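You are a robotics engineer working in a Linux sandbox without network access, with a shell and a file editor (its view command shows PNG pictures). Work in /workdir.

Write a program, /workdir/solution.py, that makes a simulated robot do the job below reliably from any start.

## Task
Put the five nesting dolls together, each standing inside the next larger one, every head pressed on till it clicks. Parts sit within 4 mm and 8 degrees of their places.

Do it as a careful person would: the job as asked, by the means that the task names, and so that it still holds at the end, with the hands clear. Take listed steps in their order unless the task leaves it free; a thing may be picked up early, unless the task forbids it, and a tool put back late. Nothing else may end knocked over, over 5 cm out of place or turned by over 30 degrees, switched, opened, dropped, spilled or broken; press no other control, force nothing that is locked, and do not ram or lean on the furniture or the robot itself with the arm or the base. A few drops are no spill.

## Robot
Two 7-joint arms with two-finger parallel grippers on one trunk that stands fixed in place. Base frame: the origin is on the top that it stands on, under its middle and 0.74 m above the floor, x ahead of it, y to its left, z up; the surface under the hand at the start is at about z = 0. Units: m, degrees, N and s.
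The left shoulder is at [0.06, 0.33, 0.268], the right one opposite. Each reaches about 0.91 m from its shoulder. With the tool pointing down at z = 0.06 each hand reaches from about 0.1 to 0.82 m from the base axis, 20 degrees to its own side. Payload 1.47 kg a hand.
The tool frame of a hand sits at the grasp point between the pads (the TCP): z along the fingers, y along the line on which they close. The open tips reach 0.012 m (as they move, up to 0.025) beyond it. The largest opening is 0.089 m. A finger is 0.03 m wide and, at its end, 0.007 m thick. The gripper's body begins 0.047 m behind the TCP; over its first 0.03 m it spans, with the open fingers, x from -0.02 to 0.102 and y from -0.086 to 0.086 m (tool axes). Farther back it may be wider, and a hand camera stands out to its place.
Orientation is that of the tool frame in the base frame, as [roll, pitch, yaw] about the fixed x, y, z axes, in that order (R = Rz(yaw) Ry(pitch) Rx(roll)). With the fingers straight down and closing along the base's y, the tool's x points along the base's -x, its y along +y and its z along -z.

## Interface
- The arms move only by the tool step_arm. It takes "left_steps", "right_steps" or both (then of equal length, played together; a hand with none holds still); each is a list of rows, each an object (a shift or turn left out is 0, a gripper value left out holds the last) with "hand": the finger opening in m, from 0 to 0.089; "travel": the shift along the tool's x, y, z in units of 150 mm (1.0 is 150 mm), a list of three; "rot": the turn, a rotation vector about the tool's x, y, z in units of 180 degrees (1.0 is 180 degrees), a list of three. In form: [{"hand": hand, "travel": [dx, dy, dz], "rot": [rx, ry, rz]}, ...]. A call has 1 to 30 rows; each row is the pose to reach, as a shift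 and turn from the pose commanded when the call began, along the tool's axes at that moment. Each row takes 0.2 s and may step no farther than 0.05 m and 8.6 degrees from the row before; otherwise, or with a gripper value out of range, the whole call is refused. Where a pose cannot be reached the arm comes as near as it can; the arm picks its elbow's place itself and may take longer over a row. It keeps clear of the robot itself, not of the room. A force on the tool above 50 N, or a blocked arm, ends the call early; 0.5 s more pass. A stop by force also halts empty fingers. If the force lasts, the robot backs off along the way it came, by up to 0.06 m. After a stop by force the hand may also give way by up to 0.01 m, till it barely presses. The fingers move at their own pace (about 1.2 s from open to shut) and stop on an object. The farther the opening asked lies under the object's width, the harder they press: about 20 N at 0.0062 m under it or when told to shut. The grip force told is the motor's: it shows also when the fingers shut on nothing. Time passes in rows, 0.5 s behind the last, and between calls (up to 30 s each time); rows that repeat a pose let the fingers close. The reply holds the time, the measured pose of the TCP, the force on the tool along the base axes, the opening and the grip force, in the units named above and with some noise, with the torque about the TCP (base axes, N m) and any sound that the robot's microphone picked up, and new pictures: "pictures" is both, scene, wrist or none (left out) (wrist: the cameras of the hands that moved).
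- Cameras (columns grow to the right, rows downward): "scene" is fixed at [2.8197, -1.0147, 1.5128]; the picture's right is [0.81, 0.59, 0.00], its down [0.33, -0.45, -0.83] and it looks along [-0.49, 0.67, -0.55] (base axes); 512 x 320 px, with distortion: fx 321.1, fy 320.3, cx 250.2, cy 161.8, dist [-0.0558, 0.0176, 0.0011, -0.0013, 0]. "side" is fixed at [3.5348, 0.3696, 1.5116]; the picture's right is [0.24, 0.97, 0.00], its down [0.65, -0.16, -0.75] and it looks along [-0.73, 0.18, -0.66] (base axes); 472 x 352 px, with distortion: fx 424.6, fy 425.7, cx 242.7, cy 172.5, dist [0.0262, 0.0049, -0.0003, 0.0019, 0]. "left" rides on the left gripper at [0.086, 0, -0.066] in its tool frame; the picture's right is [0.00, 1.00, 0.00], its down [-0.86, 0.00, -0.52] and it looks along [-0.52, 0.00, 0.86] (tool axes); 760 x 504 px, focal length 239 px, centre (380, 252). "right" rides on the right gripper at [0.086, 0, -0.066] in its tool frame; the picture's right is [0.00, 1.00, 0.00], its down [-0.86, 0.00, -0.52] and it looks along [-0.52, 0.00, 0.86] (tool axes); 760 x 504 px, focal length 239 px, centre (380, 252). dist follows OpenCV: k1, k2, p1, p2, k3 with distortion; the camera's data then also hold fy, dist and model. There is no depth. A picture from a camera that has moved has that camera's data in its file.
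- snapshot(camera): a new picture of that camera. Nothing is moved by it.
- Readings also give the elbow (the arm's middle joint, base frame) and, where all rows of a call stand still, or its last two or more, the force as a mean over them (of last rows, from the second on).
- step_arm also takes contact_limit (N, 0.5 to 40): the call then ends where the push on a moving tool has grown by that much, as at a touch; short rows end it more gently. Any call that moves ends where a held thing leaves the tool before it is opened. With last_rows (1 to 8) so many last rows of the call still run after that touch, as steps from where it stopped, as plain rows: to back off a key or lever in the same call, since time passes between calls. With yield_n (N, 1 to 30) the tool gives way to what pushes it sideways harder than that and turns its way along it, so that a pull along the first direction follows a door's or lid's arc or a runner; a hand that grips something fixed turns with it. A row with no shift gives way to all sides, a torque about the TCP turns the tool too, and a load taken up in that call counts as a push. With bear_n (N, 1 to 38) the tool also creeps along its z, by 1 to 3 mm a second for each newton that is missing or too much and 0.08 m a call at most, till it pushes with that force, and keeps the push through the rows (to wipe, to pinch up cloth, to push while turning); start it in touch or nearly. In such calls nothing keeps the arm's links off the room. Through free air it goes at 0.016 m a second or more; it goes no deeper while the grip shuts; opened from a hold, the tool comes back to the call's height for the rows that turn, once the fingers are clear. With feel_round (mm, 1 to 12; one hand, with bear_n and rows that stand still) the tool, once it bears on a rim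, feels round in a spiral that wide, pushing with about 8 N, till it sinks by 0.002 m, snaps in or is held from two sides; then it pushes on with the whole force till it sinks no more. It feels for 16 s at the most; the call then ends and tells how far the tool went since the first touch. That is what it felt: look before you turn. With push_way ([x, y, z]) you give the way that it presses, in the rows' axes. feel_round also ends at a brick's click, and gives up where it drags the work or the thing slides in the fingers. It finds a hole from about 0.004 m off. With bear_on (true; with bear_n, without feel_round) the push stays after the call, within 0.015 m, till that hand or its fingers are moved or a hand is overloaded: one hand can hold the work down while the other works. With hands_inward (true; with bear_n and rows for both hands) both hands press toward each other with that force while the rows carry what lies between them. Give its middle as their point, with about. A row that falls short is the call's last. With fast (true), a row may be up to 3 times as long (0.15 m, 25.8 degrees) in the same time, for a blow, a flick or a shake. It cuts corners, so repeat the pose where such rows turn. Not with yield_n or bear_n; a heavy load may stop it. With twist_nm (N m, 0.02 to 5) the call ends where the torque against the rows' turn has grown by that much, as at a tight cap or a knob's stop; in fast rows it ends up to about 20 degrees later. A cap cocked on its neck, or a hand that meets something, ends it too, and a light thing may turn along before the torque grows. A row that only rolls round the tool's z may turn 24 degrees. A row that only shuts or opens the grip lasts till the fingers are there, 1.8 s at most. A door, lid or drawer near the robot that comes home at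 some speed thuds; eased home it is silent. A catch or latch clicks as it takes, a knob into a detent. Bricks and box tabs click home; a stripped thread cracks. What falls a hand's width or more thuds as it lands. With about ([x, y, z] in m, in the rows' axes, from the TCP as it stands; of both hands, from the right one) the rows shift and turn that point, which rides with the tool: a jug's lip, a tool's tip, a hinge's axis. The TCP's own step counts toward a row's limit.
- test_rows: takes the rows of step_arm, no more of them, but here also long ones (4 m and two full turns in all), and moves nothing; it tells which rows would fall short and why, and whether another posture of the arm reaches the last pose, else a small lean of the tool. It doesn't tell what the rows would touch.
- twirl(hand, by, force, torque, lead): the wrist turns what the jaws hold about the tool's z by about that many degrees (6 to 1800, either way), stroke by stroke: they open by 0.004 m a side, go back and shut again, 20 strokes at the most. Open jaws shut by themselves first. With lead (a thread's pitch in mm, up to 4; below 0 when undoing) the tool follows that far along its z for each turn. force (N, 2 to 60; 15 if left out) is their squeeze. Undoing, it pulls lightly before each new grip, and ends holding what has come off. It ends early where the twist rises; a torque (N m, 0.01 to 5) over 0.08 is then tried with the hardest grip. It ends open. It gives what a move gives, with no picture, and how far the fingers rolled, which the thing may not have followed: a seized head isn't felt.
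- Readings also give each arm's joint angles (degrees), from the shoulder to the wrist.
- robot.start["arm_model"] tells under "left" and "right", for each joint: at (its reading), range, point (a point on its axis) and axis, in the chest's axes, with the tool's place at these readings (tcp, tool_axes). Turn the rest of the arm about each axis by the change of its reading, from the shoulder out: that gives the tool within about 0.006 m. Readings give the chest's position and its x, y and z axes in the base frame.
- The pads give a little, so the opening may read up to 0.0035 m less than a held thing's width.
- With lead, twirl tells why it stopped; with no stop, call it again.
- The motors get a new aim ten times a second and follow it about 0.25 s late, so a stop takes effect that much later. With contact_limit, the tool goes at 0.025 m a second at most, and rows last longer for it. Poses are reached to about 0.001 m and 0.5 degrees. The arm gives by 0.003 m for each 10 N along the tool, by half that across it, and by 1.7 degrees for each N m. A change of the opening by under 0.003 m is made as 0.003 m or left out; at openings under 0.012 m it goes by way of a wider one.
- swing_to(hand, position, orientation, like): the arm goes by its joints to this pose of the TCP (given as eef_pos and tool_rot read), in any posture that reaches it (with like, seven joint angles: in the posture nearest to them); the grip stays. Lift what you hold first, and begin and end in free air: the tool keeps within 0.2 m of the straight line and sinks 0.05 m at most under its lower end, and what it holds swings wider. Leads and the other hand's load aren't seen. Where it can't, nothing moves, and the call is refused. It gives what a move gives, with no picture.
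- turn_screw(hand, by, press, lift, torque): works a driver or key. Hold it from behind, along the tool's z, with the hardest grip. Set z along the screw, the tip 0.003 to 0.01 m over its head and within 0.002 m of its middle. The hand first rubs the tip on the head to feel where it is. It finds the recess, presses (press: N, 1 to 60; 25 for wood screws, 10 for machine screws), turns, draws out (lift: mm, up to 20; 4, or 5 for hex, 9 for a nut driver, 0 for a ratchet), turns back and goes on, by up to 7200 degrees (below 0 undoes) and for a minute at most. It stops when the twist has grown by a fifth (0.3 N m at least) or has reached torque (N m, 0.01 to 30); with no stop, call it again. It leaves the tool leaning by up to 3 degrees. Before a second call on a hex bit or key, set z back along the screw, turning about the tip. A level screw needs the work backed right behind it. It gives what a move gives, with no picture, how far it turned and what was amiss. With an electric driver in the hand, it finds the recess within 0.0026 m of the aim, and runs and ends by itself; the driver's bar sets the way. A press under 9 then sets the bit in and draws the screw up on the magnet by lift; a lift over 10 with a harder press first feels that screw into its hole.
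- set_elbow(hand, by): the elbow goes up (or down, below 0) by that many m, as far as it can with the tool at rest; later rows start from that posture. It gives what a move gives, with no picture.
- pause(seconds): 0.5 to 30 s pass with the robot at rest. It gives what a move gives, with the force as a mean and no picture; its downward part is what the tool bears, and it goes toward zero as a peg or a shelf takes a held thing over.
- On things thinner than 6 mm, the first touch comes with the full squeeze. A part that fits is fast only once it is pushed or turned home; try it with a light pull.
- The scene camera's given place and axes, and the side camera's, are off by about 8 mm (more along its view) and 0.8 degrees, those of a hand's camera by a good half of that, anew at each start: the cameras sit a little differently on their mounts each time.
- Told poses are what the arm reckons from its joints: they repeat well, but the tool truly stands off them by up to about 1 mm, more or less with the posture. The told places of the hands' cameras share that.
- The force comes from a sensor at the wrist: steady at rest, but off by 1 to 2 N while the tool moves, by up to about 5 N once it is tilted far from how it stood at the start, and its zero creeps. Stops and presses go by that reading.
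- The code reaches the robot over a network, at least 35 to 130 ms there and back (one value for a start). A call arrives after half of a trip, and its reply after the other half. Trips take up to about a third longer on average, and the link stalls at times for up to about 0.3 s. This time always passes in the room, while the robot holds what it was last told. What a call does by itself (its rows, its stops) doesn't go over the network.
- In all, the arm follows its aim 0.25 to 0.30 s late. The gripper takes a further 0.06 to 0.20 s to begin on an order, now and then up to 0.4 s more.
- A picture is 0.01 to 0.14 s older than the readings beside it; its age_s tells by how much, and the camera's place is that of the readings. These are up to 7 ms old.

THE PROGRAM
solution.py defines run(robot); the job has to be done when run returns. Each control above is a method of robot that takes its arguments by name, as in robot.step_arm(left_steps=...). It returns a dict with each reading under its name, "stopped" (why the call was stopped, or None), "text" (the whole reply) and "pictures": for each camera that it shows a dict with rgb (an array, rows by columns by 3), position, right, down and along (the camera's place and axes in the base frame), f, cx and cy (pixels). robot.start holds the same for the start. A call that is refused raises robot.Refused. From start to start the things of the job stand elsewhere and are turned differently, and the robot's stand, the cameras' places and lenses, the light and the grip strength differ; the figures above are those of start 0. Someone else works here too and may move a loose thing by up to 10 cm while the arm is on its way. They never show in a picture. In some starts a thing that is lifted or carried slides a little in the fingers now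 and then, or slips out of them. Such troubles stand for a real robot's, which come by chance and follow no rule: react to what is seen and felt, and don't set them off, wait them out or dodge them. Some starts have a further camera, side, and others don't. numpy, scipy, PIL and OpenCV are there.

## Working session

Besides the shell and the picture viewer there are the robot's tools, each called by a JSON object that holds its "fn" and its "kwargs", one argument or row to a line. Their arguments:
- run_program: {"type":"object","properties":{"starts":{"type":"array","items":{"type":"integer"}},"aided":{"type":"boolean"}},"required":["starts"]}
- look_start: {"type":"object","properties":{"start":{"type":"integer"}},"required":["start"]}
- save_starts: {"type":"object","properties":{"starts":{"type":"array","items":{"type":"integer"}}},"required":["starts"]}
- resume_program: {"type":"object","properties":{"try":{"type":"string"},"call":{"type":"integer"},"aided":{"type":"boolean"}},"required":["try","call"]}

Start 0 reads:
time_s: 0.0
left_eef_pos: [0.3701, 0.1282, 0.3519]
left_tool_rot: [180.0, 0.0, -180.0]
left_contact_force: [0.0, 0.0, 0.0]
left_wrist_torque: [0.0, 0.0, 0.0]
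left_width: 0.0888
left_grip_force: 0.0
left_joint angles: [57.7, -22.4, -19.5, 117.2, -7.4, 84.0, -139.7]
left_elbow: [0.04, 0.395, 0.558]
right_eef_pos: [0.416, -0.2022, 0.2936]
right_tool_rot: [180.0, 0.0, -180.0]
right_contact_force: [0.0, 0.0, 0.0]
right_wrist_torque: [0.0, 0.0, 0.0]
right_width: 0.0888
right_grip_force: 0.0
right_joint angles: [65.4, -25.7, -37.9, 125.1, -15.9, 76.2, -145.7]
right_elbow: [0.0521, -0.4251, 0.55]
chest position: [0.0001, 0.0001, 0.2681]
chest axes: [[1.0, -0.0002, 0.0], [0.0002, 1.0, 0.0], [0.0, 0.0, 1.0]]
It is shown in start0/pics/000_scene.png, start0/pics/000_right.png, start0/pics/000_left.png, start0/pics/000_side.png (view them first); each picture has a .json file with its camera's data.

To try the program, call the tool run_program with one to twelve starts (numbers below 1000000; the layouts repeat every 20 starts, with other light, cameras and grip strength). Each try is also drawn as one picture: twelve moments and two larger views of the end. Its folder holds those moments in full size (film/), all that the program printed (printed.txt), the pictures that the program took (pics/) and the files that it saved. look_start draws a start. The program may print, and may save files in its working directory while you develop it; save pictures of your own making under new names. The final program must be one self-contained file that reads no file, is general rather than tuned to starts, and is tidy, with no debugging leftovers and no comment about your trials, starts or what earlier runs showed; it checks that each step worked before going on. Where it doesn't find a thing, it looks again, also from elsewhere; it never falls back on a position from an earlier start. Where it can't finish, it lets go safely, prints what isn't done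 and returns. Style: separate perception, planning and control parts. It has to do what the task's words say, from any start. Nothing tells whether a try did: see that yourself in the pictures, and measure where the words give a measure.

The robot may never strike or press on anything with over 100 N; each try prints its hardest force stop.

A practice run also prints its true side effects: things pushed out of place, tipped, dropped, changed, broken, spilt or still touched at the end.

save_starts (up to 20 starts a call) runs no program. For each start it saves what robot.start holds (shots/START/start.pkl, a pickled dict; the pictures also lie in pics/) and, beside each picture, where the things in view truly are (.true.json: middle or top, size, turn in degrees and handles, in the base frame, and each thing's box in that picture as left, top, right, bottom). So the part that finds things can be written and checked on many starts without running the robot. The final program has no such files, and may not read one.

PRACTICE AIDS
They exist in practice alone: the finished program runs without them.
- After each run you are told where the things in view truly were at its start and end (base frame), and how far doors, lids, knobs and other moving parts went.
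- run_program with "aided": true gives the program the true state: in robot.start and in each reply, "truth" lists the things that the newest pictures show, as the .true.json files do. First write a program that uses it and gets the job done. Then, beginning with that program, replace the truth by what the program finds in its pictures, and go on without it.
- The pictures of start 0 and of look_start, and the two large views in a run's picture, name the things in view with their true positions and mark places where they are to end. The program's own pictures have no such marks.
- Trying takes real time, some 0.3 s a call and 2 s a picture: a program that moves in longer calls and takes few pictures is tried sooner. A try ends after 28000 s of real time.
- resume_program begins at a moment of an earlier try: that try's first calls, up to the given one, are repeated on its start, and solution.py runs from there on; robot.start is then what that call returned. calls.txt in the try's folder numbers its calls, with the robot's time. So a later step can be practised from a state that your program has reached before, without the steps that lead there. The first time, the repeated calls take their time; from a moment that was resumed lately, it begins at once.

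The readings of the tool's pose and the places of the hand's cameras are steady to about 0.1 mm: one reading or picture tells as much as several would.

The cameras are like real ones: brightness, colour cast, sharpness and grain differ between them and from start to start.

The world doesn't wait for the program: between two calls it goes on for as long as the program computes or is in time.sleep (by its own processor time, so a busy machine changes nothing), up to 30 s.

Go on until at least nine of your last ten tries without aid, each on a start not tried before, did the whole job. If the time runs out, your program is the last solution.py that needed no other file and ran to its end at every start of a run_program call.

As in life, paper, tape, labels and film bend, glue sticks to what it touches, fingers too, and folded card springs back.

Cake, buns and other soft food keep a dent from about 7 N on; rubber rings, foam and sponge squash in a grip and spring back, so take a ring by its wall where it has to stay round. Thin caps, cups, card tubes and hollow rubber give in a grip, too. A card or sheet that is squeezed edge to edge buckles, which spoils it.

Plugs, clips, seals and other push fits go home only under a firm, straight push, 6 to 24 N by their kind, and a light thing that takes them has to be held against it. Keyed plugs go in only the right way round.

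```bash
cd /workdir; ls -laR . | head -50; nproc; python3 -V; cat start0/pics/*.json
```

```text
.:
total 16
drwxr-xr-x  4 agent agent 4096 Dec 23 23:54 .
drwxr-xr-x 22 root  root  4096 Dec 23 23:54 ..
drwxr-xr-x  2 agent agent 4096 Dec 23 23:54 pics
drwxr-xr-x  3 agent agent 4096 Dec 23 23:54 start0

./pics:
total 8
drwxr-xr-x 2 agent agent 4096 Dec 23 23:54 .
drwxr-xr-x 4 agent agent 4096 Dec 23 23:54 ..

./start0:
total 12
drwxr-xr-x 3 agent agent 4096 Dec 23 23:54 .
drwxr-xr-x 4 agent agent 4096 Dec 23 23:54 ..
drwxr-xr-x 2 agent agent 4096 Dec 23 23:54 pics

./start0/pics:
total 1500
drwxr-xr-x 2 agent agent   4096 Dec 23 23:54 .
drwxr-xr-x 3 agent agent   4096 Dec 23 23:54 ..
-rw-r--r-- 1 agent agent    197 Jan  1  1970 000_left.json
-rw-r--r-- 1 agent agent 491207 Jan  1  1970 000_left.png
-rw-r--r-- 1 agent agent    194 Jan  1  1970 000_right.json
-rw-r--r-- 1 agent agent 498868 Jan  1  1970 000_right.png
-rw-r--r-- 1 agent agent    277 Jan  1  1970 000_scene.json
-rw-r--r-- 1 agent agent 261583 Jan  1  1970 000_scene.png
-rw-r--r-- 1 agent agent    273 Jan  1  1970 000_side.json
-rw-r--r-- 1 agent agent 257364 Jan  1  1970 000_side.png
2
Python 3.13.15
{"position": [0.2839, 0.1287, 0.4184], "right": [0.0009, 1.0, -0.0005], "down": [0.8557, -0.0006, 0.5174], "along": [0.5174, -0.0008, -0.8557], "f": 239.1, "cx": 380.0, "cy": 252.0, "age_s": 0.078}{"position": [0.3298, -0.2012, 0.3598], "right": [0.0006, 1.0, -0.0009], "down": [0.8561, -0.0, 0.5168], "along": [0.5168, -0.0011, -0.8561], "f": 239.1, "cx": 380.0, "cy": 252.0, "age_s": 0.08}{"position": [2.8197, -1.0147, 1.5128], "right": [0.8076, 0.5898, 0.0], "down": [0.3261, -0.4465, -0.8332], "along": [-0.4914, 0.6729, -0.5529], "f": 321.1, "cx": 250.2, "cy": 161.8, "fy": 320.3, "dist": [-0.0558, 0.0176, 0.0011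, -0.0013, 0], "model": "radial", "age_s": 0.088}{"position": [3.5348, 0.3696, 1.5116], "right": [0.2351, 0.972, 0.0], "down": [0.646, -0.1563, -0.7472], "along": [-0.7262, 0.1757, -0.6646], "f": 424.6, "cx": 242.7, "cy": 172.5, "fy": 425.7, "dist": [0.0262, 0.0049, -0.0003, 0.0019, 0], "model": "radial", "age_s": 0.103}
```

View /workdir/start0/pics/000_scene.png

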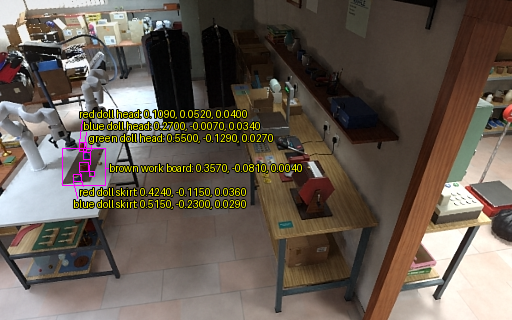

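View /workdir/start0/pics/000_right.png

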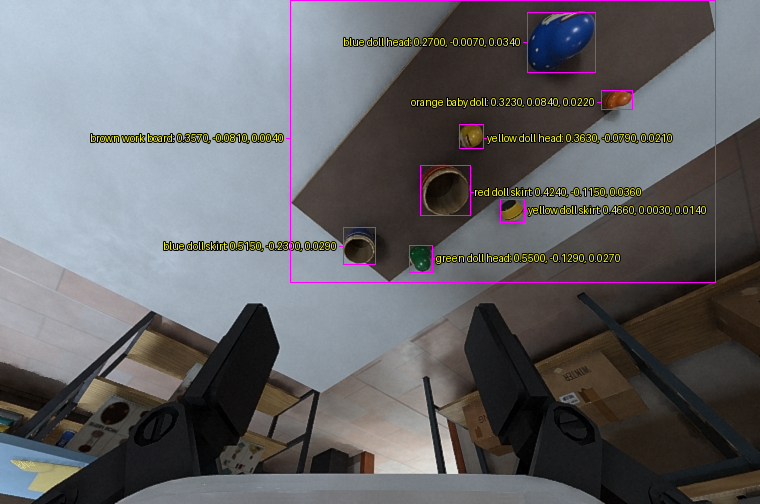

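View /workdir/start0/pics/000_left.png

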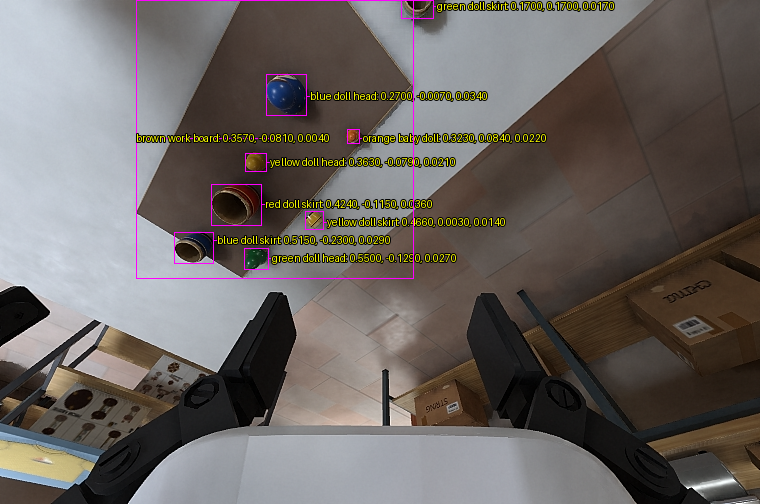

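View /workdir/start0/pics/000_side.png

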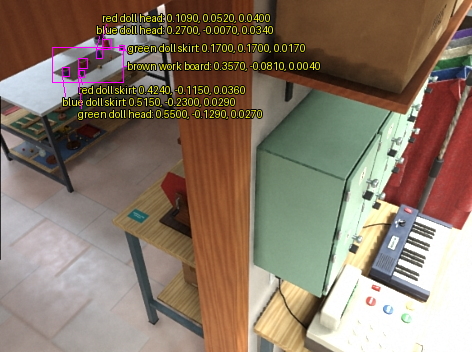

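{"fn": "save_starts", "kwargs": {
  "starts": [0,1,2,3,4,5,6,7,8,9,10,11,12,13,14,15,16,17,18,19]
}}

```text
shots/0: start.pkl, pics/000_scene.true.json, pics/000_right.true.json, pics/000_left.true.json, pics/000_side.true.json
shots/1: start.pkl, pics/000_scene.true.json, pics/000_right.true.json, pics/000_left.true.json, pics/000_side.true.json
shots/2: start.pkl, pics/000_scene.true.json, pics/000_right.true.json, pics/000_left.true.json, pics/000_side.true.json
shots/3: start.pkl, pics/000_scene.true.json, pics/000_right.true.json, pics/000_left.true.json, pics/000_side.true.json
shots/4: start.pkl, pics/000_scene.true.json, pics/000_right.true.json, pics/000_left.true.json, pics/000_side.true.json
shots/5: start.pkl, pics/000_scene.true.json, pics/000_right.true.json, pics/000_left.true.json, pics/000_side.true.json
shots/6: start.pkl, pics/000_scene.true.json, pics/000_right.true.json, pics/000_left.true.json, pics/000_side.true.json
shots/7: start.pkl, pics/000_scene.true.json, pics/000_right.true.json, pics/000_left.true.json, pics/000_side.true.json
shots/8: start.pkl, pics/000_scene.true.json, pics/000_right.true.json, pics/000_left.true.json, pics/000_side.true.json
shots/9: start.pkl, pics/000_scene.true.json, pics/000_right.true.json, pics/000_left.true.json, pics/000_side.true.json
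shots/10: start.pkl, pics/000_scene.true.json, pics/000_right.true.json, pics/000_left.true.json, pics/000_side.true.json
shots/11: start.pkl, pics/000_scene.true.json, pics/000_right.true.json, pics/000_left.true.json, pics/000_side.true.json
shots/12: start.pkl, pics/000_scene.true.json, pics/000_right.true.json, pics/000_left.true.json, pics/000_side.true.json
shots/13: start.pkl, pics/000_scene.true.json, pics/000_right.true.json, pics/000_left.true.json, pics/000_side.true.json
shots/14: start.pkl, pics/000_scene.true.json, pics/000_right.true.json, pics/000_left.true.json, pics/000_side.true.json
shots/15: start.pkl, pics/000_scene.true.json, pics/000_right.true.json, pics/000_left.true.json, pics/000_side.true.json
shots/16: start.pkl, pics/000_scene.true.json, pics/000_right.true.json, pics/000_left.true.json, pics/000_side.true.json
shots/17: start.pkl, pics/000_scene.true.json, pics/000_right.true.json, pics/000_left.true.json, pics/000_side.true.json
shots/18: start.pkl, pics/000_scene.true.json, pics/000_right.true.json, pics/000_left.true.json, pics/000_side.true.json
shots/19: start.pkl, pics/000_scene.true.json, pics/000_right.true.json, pics/000_left.true.json, pics/000_side.true.json
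```

```bash
cd /workdir; ls shots/0 shots/0/pics; cat shots/0/pics/000_left.true.json; echo; cat shots/0/pics/000_scene.true.json; python3 -c "
import pickle
s=pickle.load(open('shots/0/start.pkl','rb'))
for k,v in s.items():
    if k!='pictures': print(k,repr(v))
    else:
        for c,d in v.items(): print(c,{a:(b if a!='rgb' else b.shape) for a,b in d.items()})
"; pip list 2>/dev/null; free -g
```

```text
shots/0:
pics
start.pkl

shots/0/pics:
000_left.json
000_left.png
000_left.true.json
000_right.json
000_right.png
000_right.true.json
000_scene.json
000_scene.png
000_scene.true.json
000_side.json
000_side.png
000_side.true.json
{"time_s": 0.0, "things": [{"name": "red doll skirt", "centre": [0.424, -0.115, 0.036], "size": [0.06, 0.06, 0.057], "yaw": -128.0, "tilt": 0, "foot_top_z": [0.007, 0.064], "box": [211, 184, 261, 225]}, {"name": "blue doll skirt", "centre": [0.515, -0.23, 0.029], "size": [0.05, 0.05, 0.044], "yaw": 115.0, "tilt": 0, "foot_top_z": [0.007, 0.052], "box": [174, 232, 213, 263]}, {"name": "green doll skirt", "centre": [0.17, 0.17, 0.017], "size": [0.039, 0.039, 0.034], "yaw": -95.0, "tilt": 0, "foot_top_z": [0.0, 0.034], "box": [401, 0, 433, 18]}, {"name": "yellow doll skirt", "centre": [0.466, 0.003, 0.014], "size": [0.029, 0.029, 0.025], "yaw": 140.0, "tilt": 82, "foot_top_z": [-0.008, 0.036], "box": [305, 211, 323, 229]}, {"name": "orange baby doll", "centre": [0.323, 0.084, 0.022], "size": [0.018, 0.018, 0.03], "yaw": 115.0, "tilt": 0, "foot_top_z": [0.007, 0.037], "box": [347, 129, 359, 143]}, {"name": "yellow doll head", "centre": [0.363, -0.079, 0.021], "size": [0.029, 0.029, 0.028], "yaw": 29.0, "tilt": 0, "foot_top_z": [0.007, 0.035], "box": [245, 153, 266, 171]}, {"name": "green doll head", "centre": [0.55, -0.129, 0.027], "size": [0.039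, 0.039, 0.04], "yaw": 40.0, "tilt": 0, "foot_top_z": [0.007, 0.047], "box": [244, 248, 268, 269]}, {"name": "blue doll head", "centre": [0.27, -0.007, 0.034], "size": [0.05, 0.05, 0.054], "yaw": -84.0, "tilt": 0, "foot_top_z": [0.007, 0.061], "box": [266, 74, 306, 115]}, {"name": "red doll head", "centre": [0.109, 0.052, 0.04], "size": [0.06, 0.06, 0.071], "yaw": -61.0, "tilt": 9, "foot_top_z": [-0.001, 0.081]}, {"name": "brown work board", "centre": [0.357, -0.081, 0.004], "size": [0.5, 0.22, 0.007], "yaw": 135.0, "tilt": 0, "foot_top_z": [0.0, 0.007], "box": [136, 0, 413, 278]}]}
{"time_s": 0.0, "things": [{"name": "red doll skirt", "centre": [0.424, -0.115, 0.036], "size": [0.06, 0.06, 0.057], "yaw": -128.0, "tilt": 0, "foot_top_z": [0.007, 0.064], "box": [79, 162, 88, 171]}, {"name": "blue doll skirt", "centre": [0.515, -0.23, 0.029], "size": [0.05, 0.05, 0.044], "yaw": 115.0, "tilt": 0, "foot_top_z": [0.007, 0.052], "box": [73, 174, 81, 181]}, {"name": "green doll skirt", "centre": [0.17, 0.17, 0.017], "size": [0.039, 0.039, 0.034], "yaw": -95.0, "tilt": 0, "foot_top_z": [0.0, 0.034]}, {"name": "yellow doll skirt", "centre": [0.466, 0.003, 0.014], "size": [0.029, 0.029, 0.025], "yaw": 140.0, "tilt": 82, "foot_top_z": [-0.008, 0.036]}, {"name": "orange baby doll", "centre": [0.323, 0.084, 0.022], "size": [0.018, 0.018, 0.03], "yaw": 115.0, "tilt": 0, "foot_top_z": [0.007, 0.037]}, {"name": "yellow doll head", "centre": [0.363, -0.079, 0.021], "size": [0.029, 0.029, 0.028], "yaw": 29.0, "tilt": 0, "foot_top_z": [0.007, 0.035]}, {"name": "green doll head", "centre": [0.55, -0.129, 0.027], "size": [0.039, 0.039, 0.04], "yaw": 40.0, "tilt": 0, "foot_top_z": [0.007, 0.047], "box": [89, 171, 94, 176]}, {"name": "blue doll head", "centre": [0.27, -0.007, 0.034], "size": [0.05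, 0.05, 0.054], "yaw": -84.0, "tilt": 0, "foot_top_z": [0.007, 0.061], "box": [83, 152, 90, 159]}, {"name": "red doll head", "centre": [0.109, 0.052, 0.04], "size": [0.06, 0.06, 0.071], "yaw": -61.0, "tilt": 9, "foot_top_z": [-0.001, 0.081], "box": [79, 142, 86, 151]}, {"name": "brown work board", "centre": [0.357, -0.081, 0.004], "size": [0.5, 0.22, 0.007], "yaw": 135.0, "tilt": 0, "foot_top_z": [0.0, 0.007], "box": [62, 148, 105, 185]}]}stopped None
text 'time_s: 0.0\nleft_eef_pos: [0.3701, 0.1282, 0.3519]\nleft_tool_rot: [180.0, 0.0, -180.0]\nleft_contact_force: [0.0, 0.0, 0.0]\nleft_wrist_torque: [0.0, 0.0, 0.0]\nleft_width: 0.0888\nleft_grip_force: 0.0\nleft_joint angles: [57.7, -22.4, -19.5, 117.2, -7.4, 84.0, -139.7]\nleft_elbow: [0.04, 0.395, 0.558]\nright_eef_pos: [0.416, -0.2022, 0.2936]\nright_tool_rot: [180.0, 0.0, -180.0]\nright_contact_force: [0.0, 0.0, 0.0]\nright_wrist_torque: [0.0, 0.0, 0.0]\nright_width: 0.0888\nright_grip_force: 0.0\nright_joint angles: [65.4, -25.7, -37.9, 125.1, -15.9, 76.2, -145.7]\nright_elbow: [0.0521, -0.4251, 0.55]\nchest position: [0.0001, 0.0001, 0.2681]\nchest axes: [[1.0, -0.0002, 0.0], [0.0002, 1.0, 0.0], [0.0, 0.0, 1.0]]'
time_s 0.0
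left_eef_pos [0.3701, 0.1282, 0.3519]
left_tool_rot [180.0, 0.0, -180.0]
left_contact_force [0.0, 0.0, 0.0]
left_wrist_torque [0.0, 0.0, 0.0]
left_width 0.0888
left_grip_force 0.0
left_joint angles [57.7, -22.4, -19.5, 117.2, -7.4, 84.0, -139.7]
left_elbow [0.04, 0.395, 0.558]
right_eef_pos [0.416, -0.2022, 0.2936]
right_tool_rot [180.0, 0.0, -180.0]
right_contact_force [0.0, 0.0, 0.0]
right_wrist_torque [0.0, 0.0, 0.0]
right_width 0.0888
right_grip_force 0.0
right_joint angles [65.4, -25.7, -37.9, 125.1, -15.9, 76.2, -145.7]
right_elbow [0.0521, -0.4251, 0.55]
chest position [0.0001, 0.0001, 0.2681]
chest axes [[1.0, -0.0002, 0.0], [0.0002, 1.0, 0.0], [0.0, 0.0, 1.0]]
scene {'position': array([ 2.8197, -1.0147,  1.5128]), 'right': array([0.8076, 0.5898, 0.    ]), 'down': array([ 0.3261, -0.4465, -0.8332]), 'along': array([-0.4914,  0.6729, -0.5529]), 'f': 321.1, 'cx': 250.2, 'cy': 161.8, 'fy': 320.3, 'dist': array([-0.0558,  0.0176,  0.0011, -0.0013,  0.    ]), 'model': 'radial', 'age_s': 0.088, 'rgb': (320, 512, 3)}
right {'position': array([ 0.3298, -0.2012,  0.3598]), 'right': array([ 6.e-04,  1.e+00, -9.e-04]), 'down': array([ 0.8561, -0.    ,  0.5168]), 'along': array([ 0.5168, -0.0011, -0.8561]), 'f': 239.1, 'cx': 380.0, 'cy': 252.0, 'age_s': 0.08, 'rgb': (504, 760, 3)}
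left {'position': array([0.2839, 0.1287, 0.4184]), 'right': array([ 9.e-04,  1.e+00, -5.e-04]), 'down': array([ 8.557e-01, -6.000e-04,  5.174e-01]), 'along': array([ 5.174e-01, -8.000e-04, -8.557e-01]), 'f': 239.1, 'cx': 380.0, 'cy': 252.0, 'age_s': 0.078, 'rgb': (504, 760, 3)}
side {'position': array([3.5348, 0.3696, 1.5116]), 'right': array([0.2351, 0.972 , 0.    ]), 'down': array([ 0.646 , -0.1563, -0.7472]), 'along': array([-0.7262,  0.1757, -0.6646]), 'f': 424.6, 'cx': 242.7, 'cy': 172.5, 'fy': 425.7, 'dist': array([ 0.0262,  0.0049, -0.0003,  0.0019,  0.    ]), 'model': 'radial', 'age_s': 0.103, 'rgb': (352, 472, 3)}
arm_model {'left': {'at': [57.65, -22.4, -19.53, 117.22, -7.37, 84.04, -139.74], 'range': [[-175.0, 175.0], [-116.0, 118.0], [-175.0, 175.0], [-3.0, 181.0], [-175.0, 175.0], [-95.0, 178.0], [-175.0, 175.0]], 'point': [[0.06, 0.33, 0.0], [0.06, 0.33, 0.0], [0.0003, 0.4243, 0.2709], [0.0396, 0.3951, 0.2898], [0.312, 0.1774, 0.3308], [0.312, 0.1774, 0.3308], [0.37, 0.1282, 0.2338]], 'axis': [[0.0, 0.0, -1.0], [0.8448, 0.5351, 0.0], [0.2039, -0.322, -0.9245], [0.6308, 0.7654, -0.1274], [-0.759, 0.6428, 0.1035], [0.6462, 0.7631, 0.0001], [-0.0003, 0.0002, 1.0]], 'slides': [False, False, False, False, False, False, False], 'tcp': [0.3701, 0.1282, 0.084], 'tool_axes': [[-1.0, 0.0001, -0.0003], [0.0001, 1.0, -0.0002], [0.0003, -0.0002, -1.0]]}, 'right': {'at': [65.43, -25.67, -37.86, 125.15, -15.92, 76.21, -145.71], 'range': [[-175.0, 175.0], [-116.0, 118.0], [-175.0, 175.0], [-3.0, 181.0], [-175.0, 175.0], [-95.0, 178.0], [-175.0, 175.0]], 'point': [[0.06, -0.33, 0.0], [0.06, -0.33, 0.0], [0.0072, -0.4454, 0.2641], [0.0521, -0.4248, 0.2821], [0.3534, -0.2449, 0.2725], [0.3534, -0.2449, 0.2725], [0.4162, -0.2021, 0.1755]], 'axis': [[0.0, 0.0, 1.0], [-0.9094, 0.4158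, 0.0], [-0.1801, -0.3939, 0.9013], [-0.488, 0.8314, 0.2658], [0.802, 0.5473, -0.2392], [-0.5638, 0.8259, -0.0005], [-0.0004, -0.0008, -1.0]], 'slides': [False, False, False, False, False, False, False], 'tcp': [0.4161, -0.2022, 0.0257], 'tool_axes': [[-1.0, -0.0004, 0.0004], [-0.0004, 1.0, -0.0008], [-0.0004, -0.0008, -1.0]]}}
               total        used        free      shared  buff/cache   available
Mem:               3           0           3           0           0           3
Swap:              0           0           0
```

```bash
cd /workdir; cat > tr.py <<'E'
import json,glob,pickle
def truth(s):
    d={}
    for f in glob.glob(f'shots/{s}/pics/*.true.json'):
        for t in json.load(open(f))['things']: d[t['name']]=t
    return d
if __name__=='__main__':
  import sys
  for s in range(int(sys.argv[1]),int(sys.argv[2])):
    st=pickle.load(open(f'shots/{s}/start.pkl','rb'))
    print(s,st['left_eef_pos'],st['right_eef_pos'],st['pictures']['left']['f'],st['pictures']['right']['f'],st['pictures']['left']['rgb'].shape,st['chest position'],st['arm_model']['left']['point'][0])
    for n,t in sorted(truth(s).items(),key=lambda x:(x[1]['size'][0],x[0])): print('   ',n.replace('doll ',''),*t['centre'],'|',*t['size'][1:],'|',int(t['yaw']),t['tilt'] or '')
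E
python3 tr.py 0 20; python3 -c "
import numpy,scipy,cv2,PIL;print(numpy.__version__,scipy.__version__,cv2.__version__)"; python3 -c "import torch"; python3 -c "import sklearn"; python3 -c "import matplotlib"; which gcc
```

```text
0 [0.3701, 0.1282, 0.3519] [0.416, -0.2022, 0.2936] 239.1 239.1 (504, 760, 3) [0.0001, 0.0001, 0.2681] [0.06, 0.33, 0.0]
    orange baby doll 0.323 0.084 0.022 | 0.018 0.03 | 115 
    yellow head 0.363 -0.079 0.021 | 0.029 0.028 | 29 
    yellow skirt 0.466 0.003 0.014 | 0.029 0.025 | 140 82
    green head 0.55 -0.129 0.027 | 0.039 0.04 | 40 
    green skirt 0.17 0.17 0.017 | 0.039 0.034 | -95 
    blue head 0.27 -0.007 0.034 | 0.05 0.054 | -84 
    blue skirt 0.515 -0.23 0.029 | 0.05 0.044 | 115 
    red head 0.109 0.052 0.04 | 0.06 0.071 | -61 9
    red skirt 0.424 -0.115 0.036 | 0.06 0.057 | -128 
    brown work board 0.357 -0.081 0.004 | 0.22 0.007 | 135 
1 [0.3664, 0.1377, 0.3228] [0.422, -0.1905, 0.2831] 239.1 239.1 (504, 760, 3) [0.0001, 0.0001, 0.268] [0.06, 0.33, 0.0]
    orange baby doll 0.528 -0.103 0.022 | 0.018 0.03 | -112 
    yellow head 0.642 -0.195 0.018 | 0.029 0.028 | -135 19
    yellow skirt 0.406 -0.156 0.02 | 0.029 0.025 | -158 
    green head 0.477 -0.202 0.027 | 0.039 0.04 | -155 
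    green skirt 0.289 0.123 0.024 | 0.039 0.034 | -47 
    blue head 0.293 -0.047 0.034 | 0.05 0.054 | -87 
    blue skirt 0.577 -0.263 0.029 | 0.05 0.044 | -99 
    red head 0.133 0.096 0.036 | 0.06 0.071 | 53 
    red skirt 0.478 -0.033 0.034 | 0.06 0.057 | -18 16
    brown work board 0.392 -0.117 0.004 | 0.22 0.007 | 135 
2 [0.3839, 0.0807, 0.3666] [0.455, -0.392, 0.2967] 239.1 239.1 (504, 760, 3) [0.0, -0.0001, 0.268] [0.06, 0.33, 0.0]
    orange baby doll 0.274 -0.085 0.022 | 0.018 0.03 | 129 
    yellow head 0.416 -0.063 0.021 | 0.029 0.028 | 64 
    yellow skirt 0.265 0.003 0.02 | 0.029 0.025 | 35 
    green head 0.557 -0.219 0.027 | 0.039 0.04 | -147 
    green skirt 0.134 -0.014 0.024 | 0.039 0.034 | 111 
    blue head 0.228 -0.048 0.034 | 0.05 0.054 | 65 
    blue skirt 0.431 -0.228 0.029 | 0.05 0.044 | -135 
    red head 0.277 0.11 0.04 | 0.06 0.071 | 61 9
    red skirt 0.365 -0.115 0.036 | 0.06 0.057 | 8 
    brown work board 0.322 -0.117 0.004 | 0.22 0.007 | 135 
3 [0.4121, 0.2113, 0.2846] [0.413, -0.2089, 0.2847] 239.1 239.1 (504, 760, 3) [0.0001, 0.0, 0.2681] [0.06, 0.33, 0.0]
    orange baby doll 0.38 -0.061 0.022 | 0.018 0.03 | 130 
    yellow head 0.36 -0.129 0.021 | 0.029 0.028 | 41 
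    yellow skirt 0.33 0.114 0.016 | 0.029 0.025 | 85 27
    green head 0.505 -0.062 0.025 | 0.039 0.04 | -49 19
    green skirt 0.093 0.14 0.017 | 0.039 0.034 | 91 
    blue head 0.242 0.086 0.034 | 0.05 0.054 | -90 
    blue skirt 0.413 -0.168 0.029 | 0.05 0.044 | -114 
    red head 0.138 0.053 0.043 | 0.06 0.071 | 120 
    red skirt 0.337 -0.015 0.036 | 0.06 0.057 | -67 
    brown work board 0.322 -0.046 0.004 | 0.22 0.007 | 135 
4 [0.4183, 0.1977, 0.2854] [0.3613, -0.1514, 0.3247] 239.1 239.1 (504, 760, 3) [-0.0, -0.0, 0.268] [0.06, 0.33, 0.0]
    orange baby doll 0.383 -0.045 0.022 | 0.018 0.03 | 169 
    yellow head 0.594 -0.28 0.019 | 0.029 0.028 | 22 26
    yellow skirt 0.467 -0.146 0.02 | 0.029 0.025 | -77 
    green head 0.592 -0.151 0.026 | 0.039 0.04 | 133 21
    green skirt 0.348 0.216 0.017 | 0.039 0.034 | 155 
    blue head 0.279 -0.074 0.034 | 0.05 0.054 | 145 
    blue skirt 0.491 -0.301 0.029 | 0.05 0.044 | 135 
    red head 0.119 0.006 0.036 | 0.06 0.071 | 145 
    red skirt 0.321 0.013 0.036 | 0.06 0.057 | 79 
    brown work board 0.392 -0.117 0.004 | 0.22 0.007 | 135 
5 [0.424, 0.186, 0.3123] [0.4256, -0.1824, 0.2951] 239.1 239.1 (504, 760, 3) [-0.0001, -0.0001, 0.2682] [0.06, 0.33, 0.0]
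    orange baby doll 0.425 -0.034 0.022 | 0.018 0.03 | 126 
    yellow head 0.41 0.101 0.021 | 0.029 0.028 | 180 
    yellow skirt 0.292 -0.052 0.02 | 0.029 0.025 | -179 
    green head 0.275 -0.232 0.023 | 0.039 0.04 | 20 11
    green skirt 0.657 0.176 0.017 | 0.039 0.034 | -10 
    blue head 0.468 0.067 0.034 | 0.05 0.054 | -152 
    blue skirt 0.194 -0.067 0.029 | 0.05 0.044 | 45 
    red head 0.525 0.14 0.043 | 0.06 0.071 | 4 
    red skirt 0.349 -0.006 0.036 | 0.06 0.057 | -115 
    brown work board 0.378 0.032 0.004 | 0.22 0.007 | 45 
6 [0.3751, 0.1134, 0.3271] [0.4189, -0.1965, 0.2746] 239.1 239.1 (504, 760, 3) [0.0002, 0.0, 0.268] [0.06, 0.33, 0.0]
    orange baby doll 0.286 -0.016 0.022 | 0.018 0.03 | -39 
    yellow head 0.551 -0.287 0.021 | 0.029 0.028 | 119 
    yellow skirt 0.601 -0.204 0.014 | 0.029 0.025 | -40 81
    green head 0.329 0.02 0.027 | 0.039 0.04 | 121 
    green skirt 0.259 0.071 0.024 | 0.039 0.034 | 171 
    blue head 0.244 -0.11 0.034 | 0.05 0.054 | 145 
    blue skirt 0.456 -0.336 0.029 | 0.05 0.044 | 135 
    red head 0.13 0.011 0.039 | 0.06 0.071 | -127 8
    red skirt 0.412 -0.1 0.036 | 0.06 0.057 | 7 
    brown work board 0.357 -0.152 0.004 | 0.22 0.007 | 135 
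7 [0.3471, 0.3057, 0.3629] [0.4624, 0.0149, 0.281] 239.1 239.1 (504, 760, 3) [-0.0, -0.0001, 0.268] [0.06, 0.33, 0.0]
    orange baby doll 0.302 0.174 0.009 | 0.018 0.03 | 138 90
    yellow head 0.439 -0.033 0.021 | 0.029 0.028 | -133 
    yellow skirt 0.261 -0.004 0.02 | 0.029 0.025 | -156 
    green head 0.339 -0.096 0.027 | 0.039 0.04 | 10 
    green skirt 0.202 0.224 0.024 | 0.039 0.034 | -100 
    blue head 0.198 0.076 0.034 | 0.05 0.054 | 67 
    blue skirt 0.395 -0.15 0.029 | 0.05 0.044 | 32 
    red head 0.06 0.191 0.036 | 0.06 0.071 | -126 
    red skirt 0.316 0.049 0.036 | 0.06 0.057 | -17 
    brown work board 0.286 -0.011 0.004 | 0.22 0.007 | 135 
8 [0.3796, 0.096, 0.2879] [0.4955, -0.344, 0.2849] 239.1 239.1 (504, 760, 3) [0.0, -0.0002, 0.2678] [0.06, 0.33, 0.0]
    orange baby doll 0.314 -0.003 0.022 | 0.018 0.03 | -89 
    yellow head 0.573 -0.301 0.019 | 0.029 0.028 | 6 25
    yellow skirt 0.491 -0.198 0.02 | 0.029 0.025 | 112 
    green head 0.534 -0.244 0.027 | 0.039 0.04 | -133 
    green skirt 0.186 0.111 0.017 | 0.039 0.034 | 107 
    blue head 0.386 0.059 0.033 | 0.05 0.054 | -47 15
    blue skirt 0.58 -0.193 0.029 | 0.05 0.044 | -81 
    red head 0.329 0.118 0.041 | 0.06 0.071 | 48 12
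    red skirt 0.43 -0.113 0.036 | 0.06 0.057 | 50 
    brown work board 0.392 -0.117 0.004 | 0.22 0.007 | 135 
9 [0.4337, 0.1612, 0.2693] [0.3707, -0.1268, 0.303] 239.1 239.1 (504, 760, 3) [-0.0, 0.0001, 0.2677] [0.06, 0.33, 0.0]
    orange baby doll 0.343 -0.081 0.022 | 0.018 0.03 | 97 
    yellow head 0.407 -0.129 0.011 | 0.029 0.028 | 30 107
    yellow skirt 0.379 -0.048 0.02 | 0.029 0.025 | 3 
    green head 0.203 -0.168 0.024 | 0.039 0.04 | 145 13
    green skirt 0.677 0.194 0.017 | 0.039 0.034 | -31 
    blue head 0.431 0.086 0.034 | 0.05 0.054 | 62 
    blue skirt 0.194 -0.067 0.029 | 0.05 0.044 | 45 
    red head 0.549 0.13 0.043 | 0.06 0.071 | 145 
    red skirt 0.499 0.036 0.036 | 0.06 0.057 | 158 
    brown work board 0.378 0.032 0.004 | 0.22 0.007 | 45 
10 [0.3563, 0.1631, 0.3608] [0.3657, -0.1401, 0.3126] 239.1 239.1 (504, 760, 3) [-0.0, 0.0001, 0.2681] [0.06, 0.33, 0.0]
    orange baby doll 0.37 -0.098 0.022 | 0.018 0.03 | -63 
    yellow head 0.485 -0.028 0.019 | 0.029 0.028 | -127 26
    yellow skirt 0.339 -0.136 0.02 | 0.029 0.025 | 107 
    green head 0.294 -0.057 0.027 | 0.039 0.04 | 134 
    green skirt 0.575 0.245 0.017 | 0.039 0.034 | 168 
    blue head 0.429 0.115 0.034 | 0.05 0.054 | 65 
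    blue skirt 0.226 -0.088 0.029 | 0.05 0.044 | 106 
    red head 0.667 0.085 0.036 | 0.06 0.071 | -153 
    red skirt 0.352 0.004 0.036 | 0.06 0.057 | 27 
    brown work board 0.378 0.032 0.004 | 0.22 0.007 | 45 
11 [0.3715, 0.1244, 0.3561] [0.3658, -0.1389, 0.3186] 239.1 239.1 (504, 760, 3) [-0.0001, 0.0001, 0.268] [0.06, 0.33, 0.0]
    orange baby doll 0.443 0.029 0.022 | 0.018 0.03 | -173 
    yellow head 0.395 -0.033 0.021 | 0.029 0.028 | -142 
    yellow skirt 0.386 -0.102 0.02 | 0.029 0.025 | 120 
    green head 0.288 -0.19 0.027 | 0.039 0.04 | 165 
    green skirt 0.577 0.181 0.024 | 0.039 0.034 | -150 
    blue head 0.421 0.145 0.034 | 0.05 0.054 | 55 
    blue skirt 0.301 -0.018 0.029 | 0.05 0.044 | -130 
    red head 0.616 0.066 0.039 | 0.06 0.071 | -101 7
    red skirt 0.499 -0.024 0.033 | 0.06 0.057 | 65 12
    brown work board 0.378 0.032 0.004 | 0.22 0.007 | 45 
12 [0.3728, 0.2744, 0.3543] [0.3879, -0.0537, 0.2928] 239.1 239.1 (504, 760, 3) [0.0001, 0.0001, 0.268] [0.06, 0.33, 0.0]
    orange baby doll 0.269 0.146 0.022 | 0.018 0.03 | -113 
    yellow head 0.47 -0.041 0.021 | 0.029 0.028 | -32 
    yellow skirt 0.206 0.109 0.02 | 0.029 0.025 | 128 
    green head 0.551 -0.114 0.023 | 0.039 0.04 | -85 11
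    blue head 0.328 0.078 0.034 | 0.05 0.054 | -129 
    blue skirt 0.354 -0.074 0.029 | 0.05 0.044 | -23 
    red head 0.209 0.25 0.039 | 0.06 0.071 | -138 8
    red skirt 0.263 0.006 0.036 | 0.06 0.057 | -20 
    brown work board 0.286 -0.011 0.004 | 0.22 0.007 | 135 
13 [0.3843, 0.074, 0.3119] [0.4345, -0.2561, 0.2695] 239.1 239.1 (504, 760, 3) [-0.0, -0.0001, 0.2681] [0.06, 0.33, 0.0]
    orange baby doll 0.477 -0.143 0.022 | 0.018 0.03 | -136 
    yellow head 0.44 -0.207 0.021 | 0.029 0.028 | -128 
    yellow skirt 0.549 -0.161 0.02 | 0.029 0.025 | 23 
    green head 0.553 -0.252 0.027 | 0.039 0.04 | -29 
    green skirt 0.285 0.15 0.021 | 0.039 0.034 | -10 16
    blue head 0.373 0.049 0.034 | 0.05 0.054 | -60 
    blue skirt 0.491 -0.301 0.029 | 0.05 0.044 | 135 
    red head 0.249 0.035 0.043 | 0.06 0.071 | 107 
    red skirt 0.403 -0.092 0.036 | 0.06 0.057 | 171 
    brown work board 0.392 -0.117 0.004 | 0.22 0.007 | 135 
14 [0.4366, 0.1539, 0.2706] [0.4014, -0.23, 0.3239] 239.1 239.1 (504, 760, 3) [0.0001, 0.0003, 0.268] [0.06, 0.33, 0.0]
    orange baby doll 0.258 -0.005 0.022 | 0.018 0.03 | 54 
    yellow head 0.596 -0.212 0.018 | 0.029 0.028 | 129 19
    yellow skirt 0.487 -0.079 0.02 | 0.029 0.025 | 171 
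    green head 0.534 -0.187 0.027 | 0.039 0.04 | 160 
    green skirt 0.283 0.159 0.022 | 0.039 0.034 | 146 27
    blue head 0.469 -0.153 0.034 | 0.05 0.054 | 38 
    blue skirt 0.458 -0.012 0.027 | 0.05 0.044 | 160 17
    red head 0.247 0.069 0.043 | 0.06 0.071 | -33 
    red skirt 0.323 -0.056 0.036 | 0.06 0.057 | -142 
    brown work board 0.357 -0.081 0.004 | 0.22 0.007 | 135 
15 [0.3632, 0.145, 0.33] [0.371, -0.1258, 0.319] 239.1 239.1 (504, 760, 3) [0.0001, -0.0, 0.2679] [0.06, 0.33, 0.0]
    orange baby doll 0.415 0.012 0.022 | 0.018 0.03 | -87 
    yellow head 0.417 0.092 0.021 | 0.029 0.028 | 11 
    yellow skirt 0.17 -0.129 0.016 | 0.029 0.025 | 36 22
    green head 0.318 -0.194 0.026 | 0.039 0.04 | 64 21
    green skirt 0.484 0.246 0.024 | 0.039 0.034 | 161 
    blue head 0.465 0.149 0.034 | 0.05 0.054 | -92 
    blue skirt 0.308 -0.069 0.029 | 0.05 0.044 | 171 
    red head 0.657 0.168 0.036 | 0.06 0.071 | -104 
    red skirt 0.4 -0.091 0.036 | 0.06 0.057 | 42 
    brown work board 0.378 0.032 0.004 | 0.22 0.007 | 45 
16 [0.385, 0.0726, 0.3647] [0.4879, -0.4464, 0.2975] 239.1 239.1 (504, 760, 3) [0.0002, -0.0, 0.2681] [0.06, 0.33, 0.0]
    orange baby doll 0.37 -0.12 0.022 | 0.018 0.03 | -5 
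    yellow head 0.39 -0.238 0.021 | 0.029 0.028 | 41 
    yellow skirt 0.327 -0.209 0.02 | 0.029 0.025 | 142 
    green head 0.47 -0.243 0.027 | 0.039 0.04 | -27 
    green skirt 0.175 0.051 0.024 | 0.039 0.034 | 155 
    blue head 0.274 0.006 0.034 | 0.05 0.054 | 28 
    blue skirt 0.453 -0.357 0.027 | 0.05 0.044 | 27 15
    red head 0.11 -0.011 0.043 | 0.06 0.071 | -119 
    red skirt 0.206 -0.083 0.036 | 0.06 0.057 | 141 
    brown work board 0.286 -0.152 0.004 | 0.22 0.007 | 135 
17 [0.4256, 0.1811, 0.2701] [0.3608, -0.1533, 0.3667] 239.1 239.1 (504, 760, 3) [0.0002, 0.0001, 0.2681] [0.06, 0.33, 0.0]
    orange baby doll 0.364 -0.12 0.022 | 0.018 0.03 | 10 
    yellow head 0.172 -0.275 0.017 | 0.029 0.028 | -87 18
    yellow skirt 0.255 -0.131 0.02 | 0.029 0.025 | -140 
    green head 0.274 -0.196 0.027 | 0.039 0.04 | -168 
    green skirt 0.471 0.21 0.017 | 0.039 0.034 | 99 
    blue head 0.442 0.039 0.034 | 0.05 0.054 | 171 
    blue skirt 0.136 -0.174 0.029 | 0.05 0.044 | 148 
    red head 0.555 0.014 0.039 | 0.06 0.071 | -112 8
    red skirt 0.322 -0.054 0.036 | 0.06 0.057 | 175 
    brown work board 0.308 -0.039 0.004 | 0.22 0.007 | 45 
18 [0.4284, 0.175, 0.2935] [0.3631, -0.1477, 0.3354] 239.1 239.1 (504, 760, 3) [-0.0, 0.0001, 0.2679] [0.06, 0.33, 0.0]
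    orange baby doll 0.444 0.005 0.015 | 0.018 0.03 | -124 
    yellow head 0.451 -0.188 0.021 | 0.029 0.028 | -65 
    yellow skirt 0.496 -0.243 0.02 | 0.029 0.025 | -90 
    green head 0.494 -0.079 0.027 | 0.039 0.04 | -133 
    green skirt 0.321 0.106 0.024 | 0.039 0.034 | 144 
    blue head 0.32 0.01 0.034 | 0.05 0.054 | -27 
    blue skirt 0.565 -0.313 0.027 | 0.05 0.044 | 39 16
    red head 0.209 -0.018 0.043 | 0.06 0.071 | 120 
    red skirt 0.393 -0.095 0.036 | 0.06 0.057 | 78 
    brown work board 0.392 -0.117 0.004 | 0.22 0.007 | 135 
19 [0.3795, 0.2651, 0.2926] [0.3757, -0.1097, 0.3439] 239.1 239.1 (504, 760, 3) [-0.0001, -0.0, 0.2682] [0.06, 0.33, 0.0]
    orange baby doll 0.402 -0.115 0.022 | 0.018 0.03 | -50 
    yellow head 0.58 -0.209 0.021 | 0.029 0.028 | 148 
    yellow skirt 0.525 -0.23 0.02 | 0.029 0.025 | 2 
    green head 0.298 -0.013 0.027 | 0.039 0.04 | -113 
    green skirt 0.071 0.058 0.017 | 0.039 0.034 | 104 
    blue head 0.397 -0.018 0.034 | 0.05 0.054 | -73 
    blue skirt 0.555 -0.128 0.029 | 0.05 0.044 | -87 
    red head 0.198 0.066 0.043 | 0.06 0.071 | 130 
    red skirt 0.289 0.096 0.036 | 0.06 0.057 | 154 
    brown work board 0.357 -0.081 0.004 | 0.22 0.007 | 135 
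2.3.5 1.16.1 4.12.0Traceback (most recent call last):
  File "<string>", line 1, in <module>
    import torch
ModuleNotFoundError: No module named 'torch'
Traceback (most recent call last):
  File "<string>", line 1, in <module>
    import sklearn
ModuleNotFoundError: No module named 'sklearn'
Traceback (most recent call last):
  File "<string>", line 1, in <module>
    import matplotlib
ModuleNotFoundError: No module named 'matplotlib'
which: no gcc in (/usr/local/sbin:/usr/local/bin:/usr/sbin:/usr/bin:/sbin:/bin)
```

```bash
cd /workdir; cat > mont.py <<'E'
import sys,cv2,numpy as np
def mont(files,out,cols=2,scale=1.0):
    ims=[cv2.imread(f) if isinstance(f,str) else f for f in files]
    ims=[cv2.resize(i,None,fx=scale,fy=scale,interpolation=cv2.INTER_AREA if scale<1 else cv2.INTER_CUBIC) for i in ims]
    h=max(i.shape[0] for i in ims);w=max(i.shape[1] for i in ims)
    rows=(len(ims)+cols-1)//cols
    o=np.zeros((h*rows,w*cols,3),np.uint8)
    for k,i in enumerate(ims): o[k//cols*h:k//cols*h+i.shape[0],k%cols*w:k%cols*w+i.shape[1]]=i
    cv2.imwrite(out,o)
if __name__=='__main__': mont(sys.argv[4:],sys.argv[1],int(sys.argv[2]),float(sys.argv[3]))
E
mkdir -p v; python3 mont.py v/a.png 2 1 shots/{1,5,7}/pics/000_{left,right}.png;python3 mont.py v/b.png 3 1 shots/{1,5,7,9,12,19}/pics/000_{scene,side}.png
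```

```text
(no output)
```

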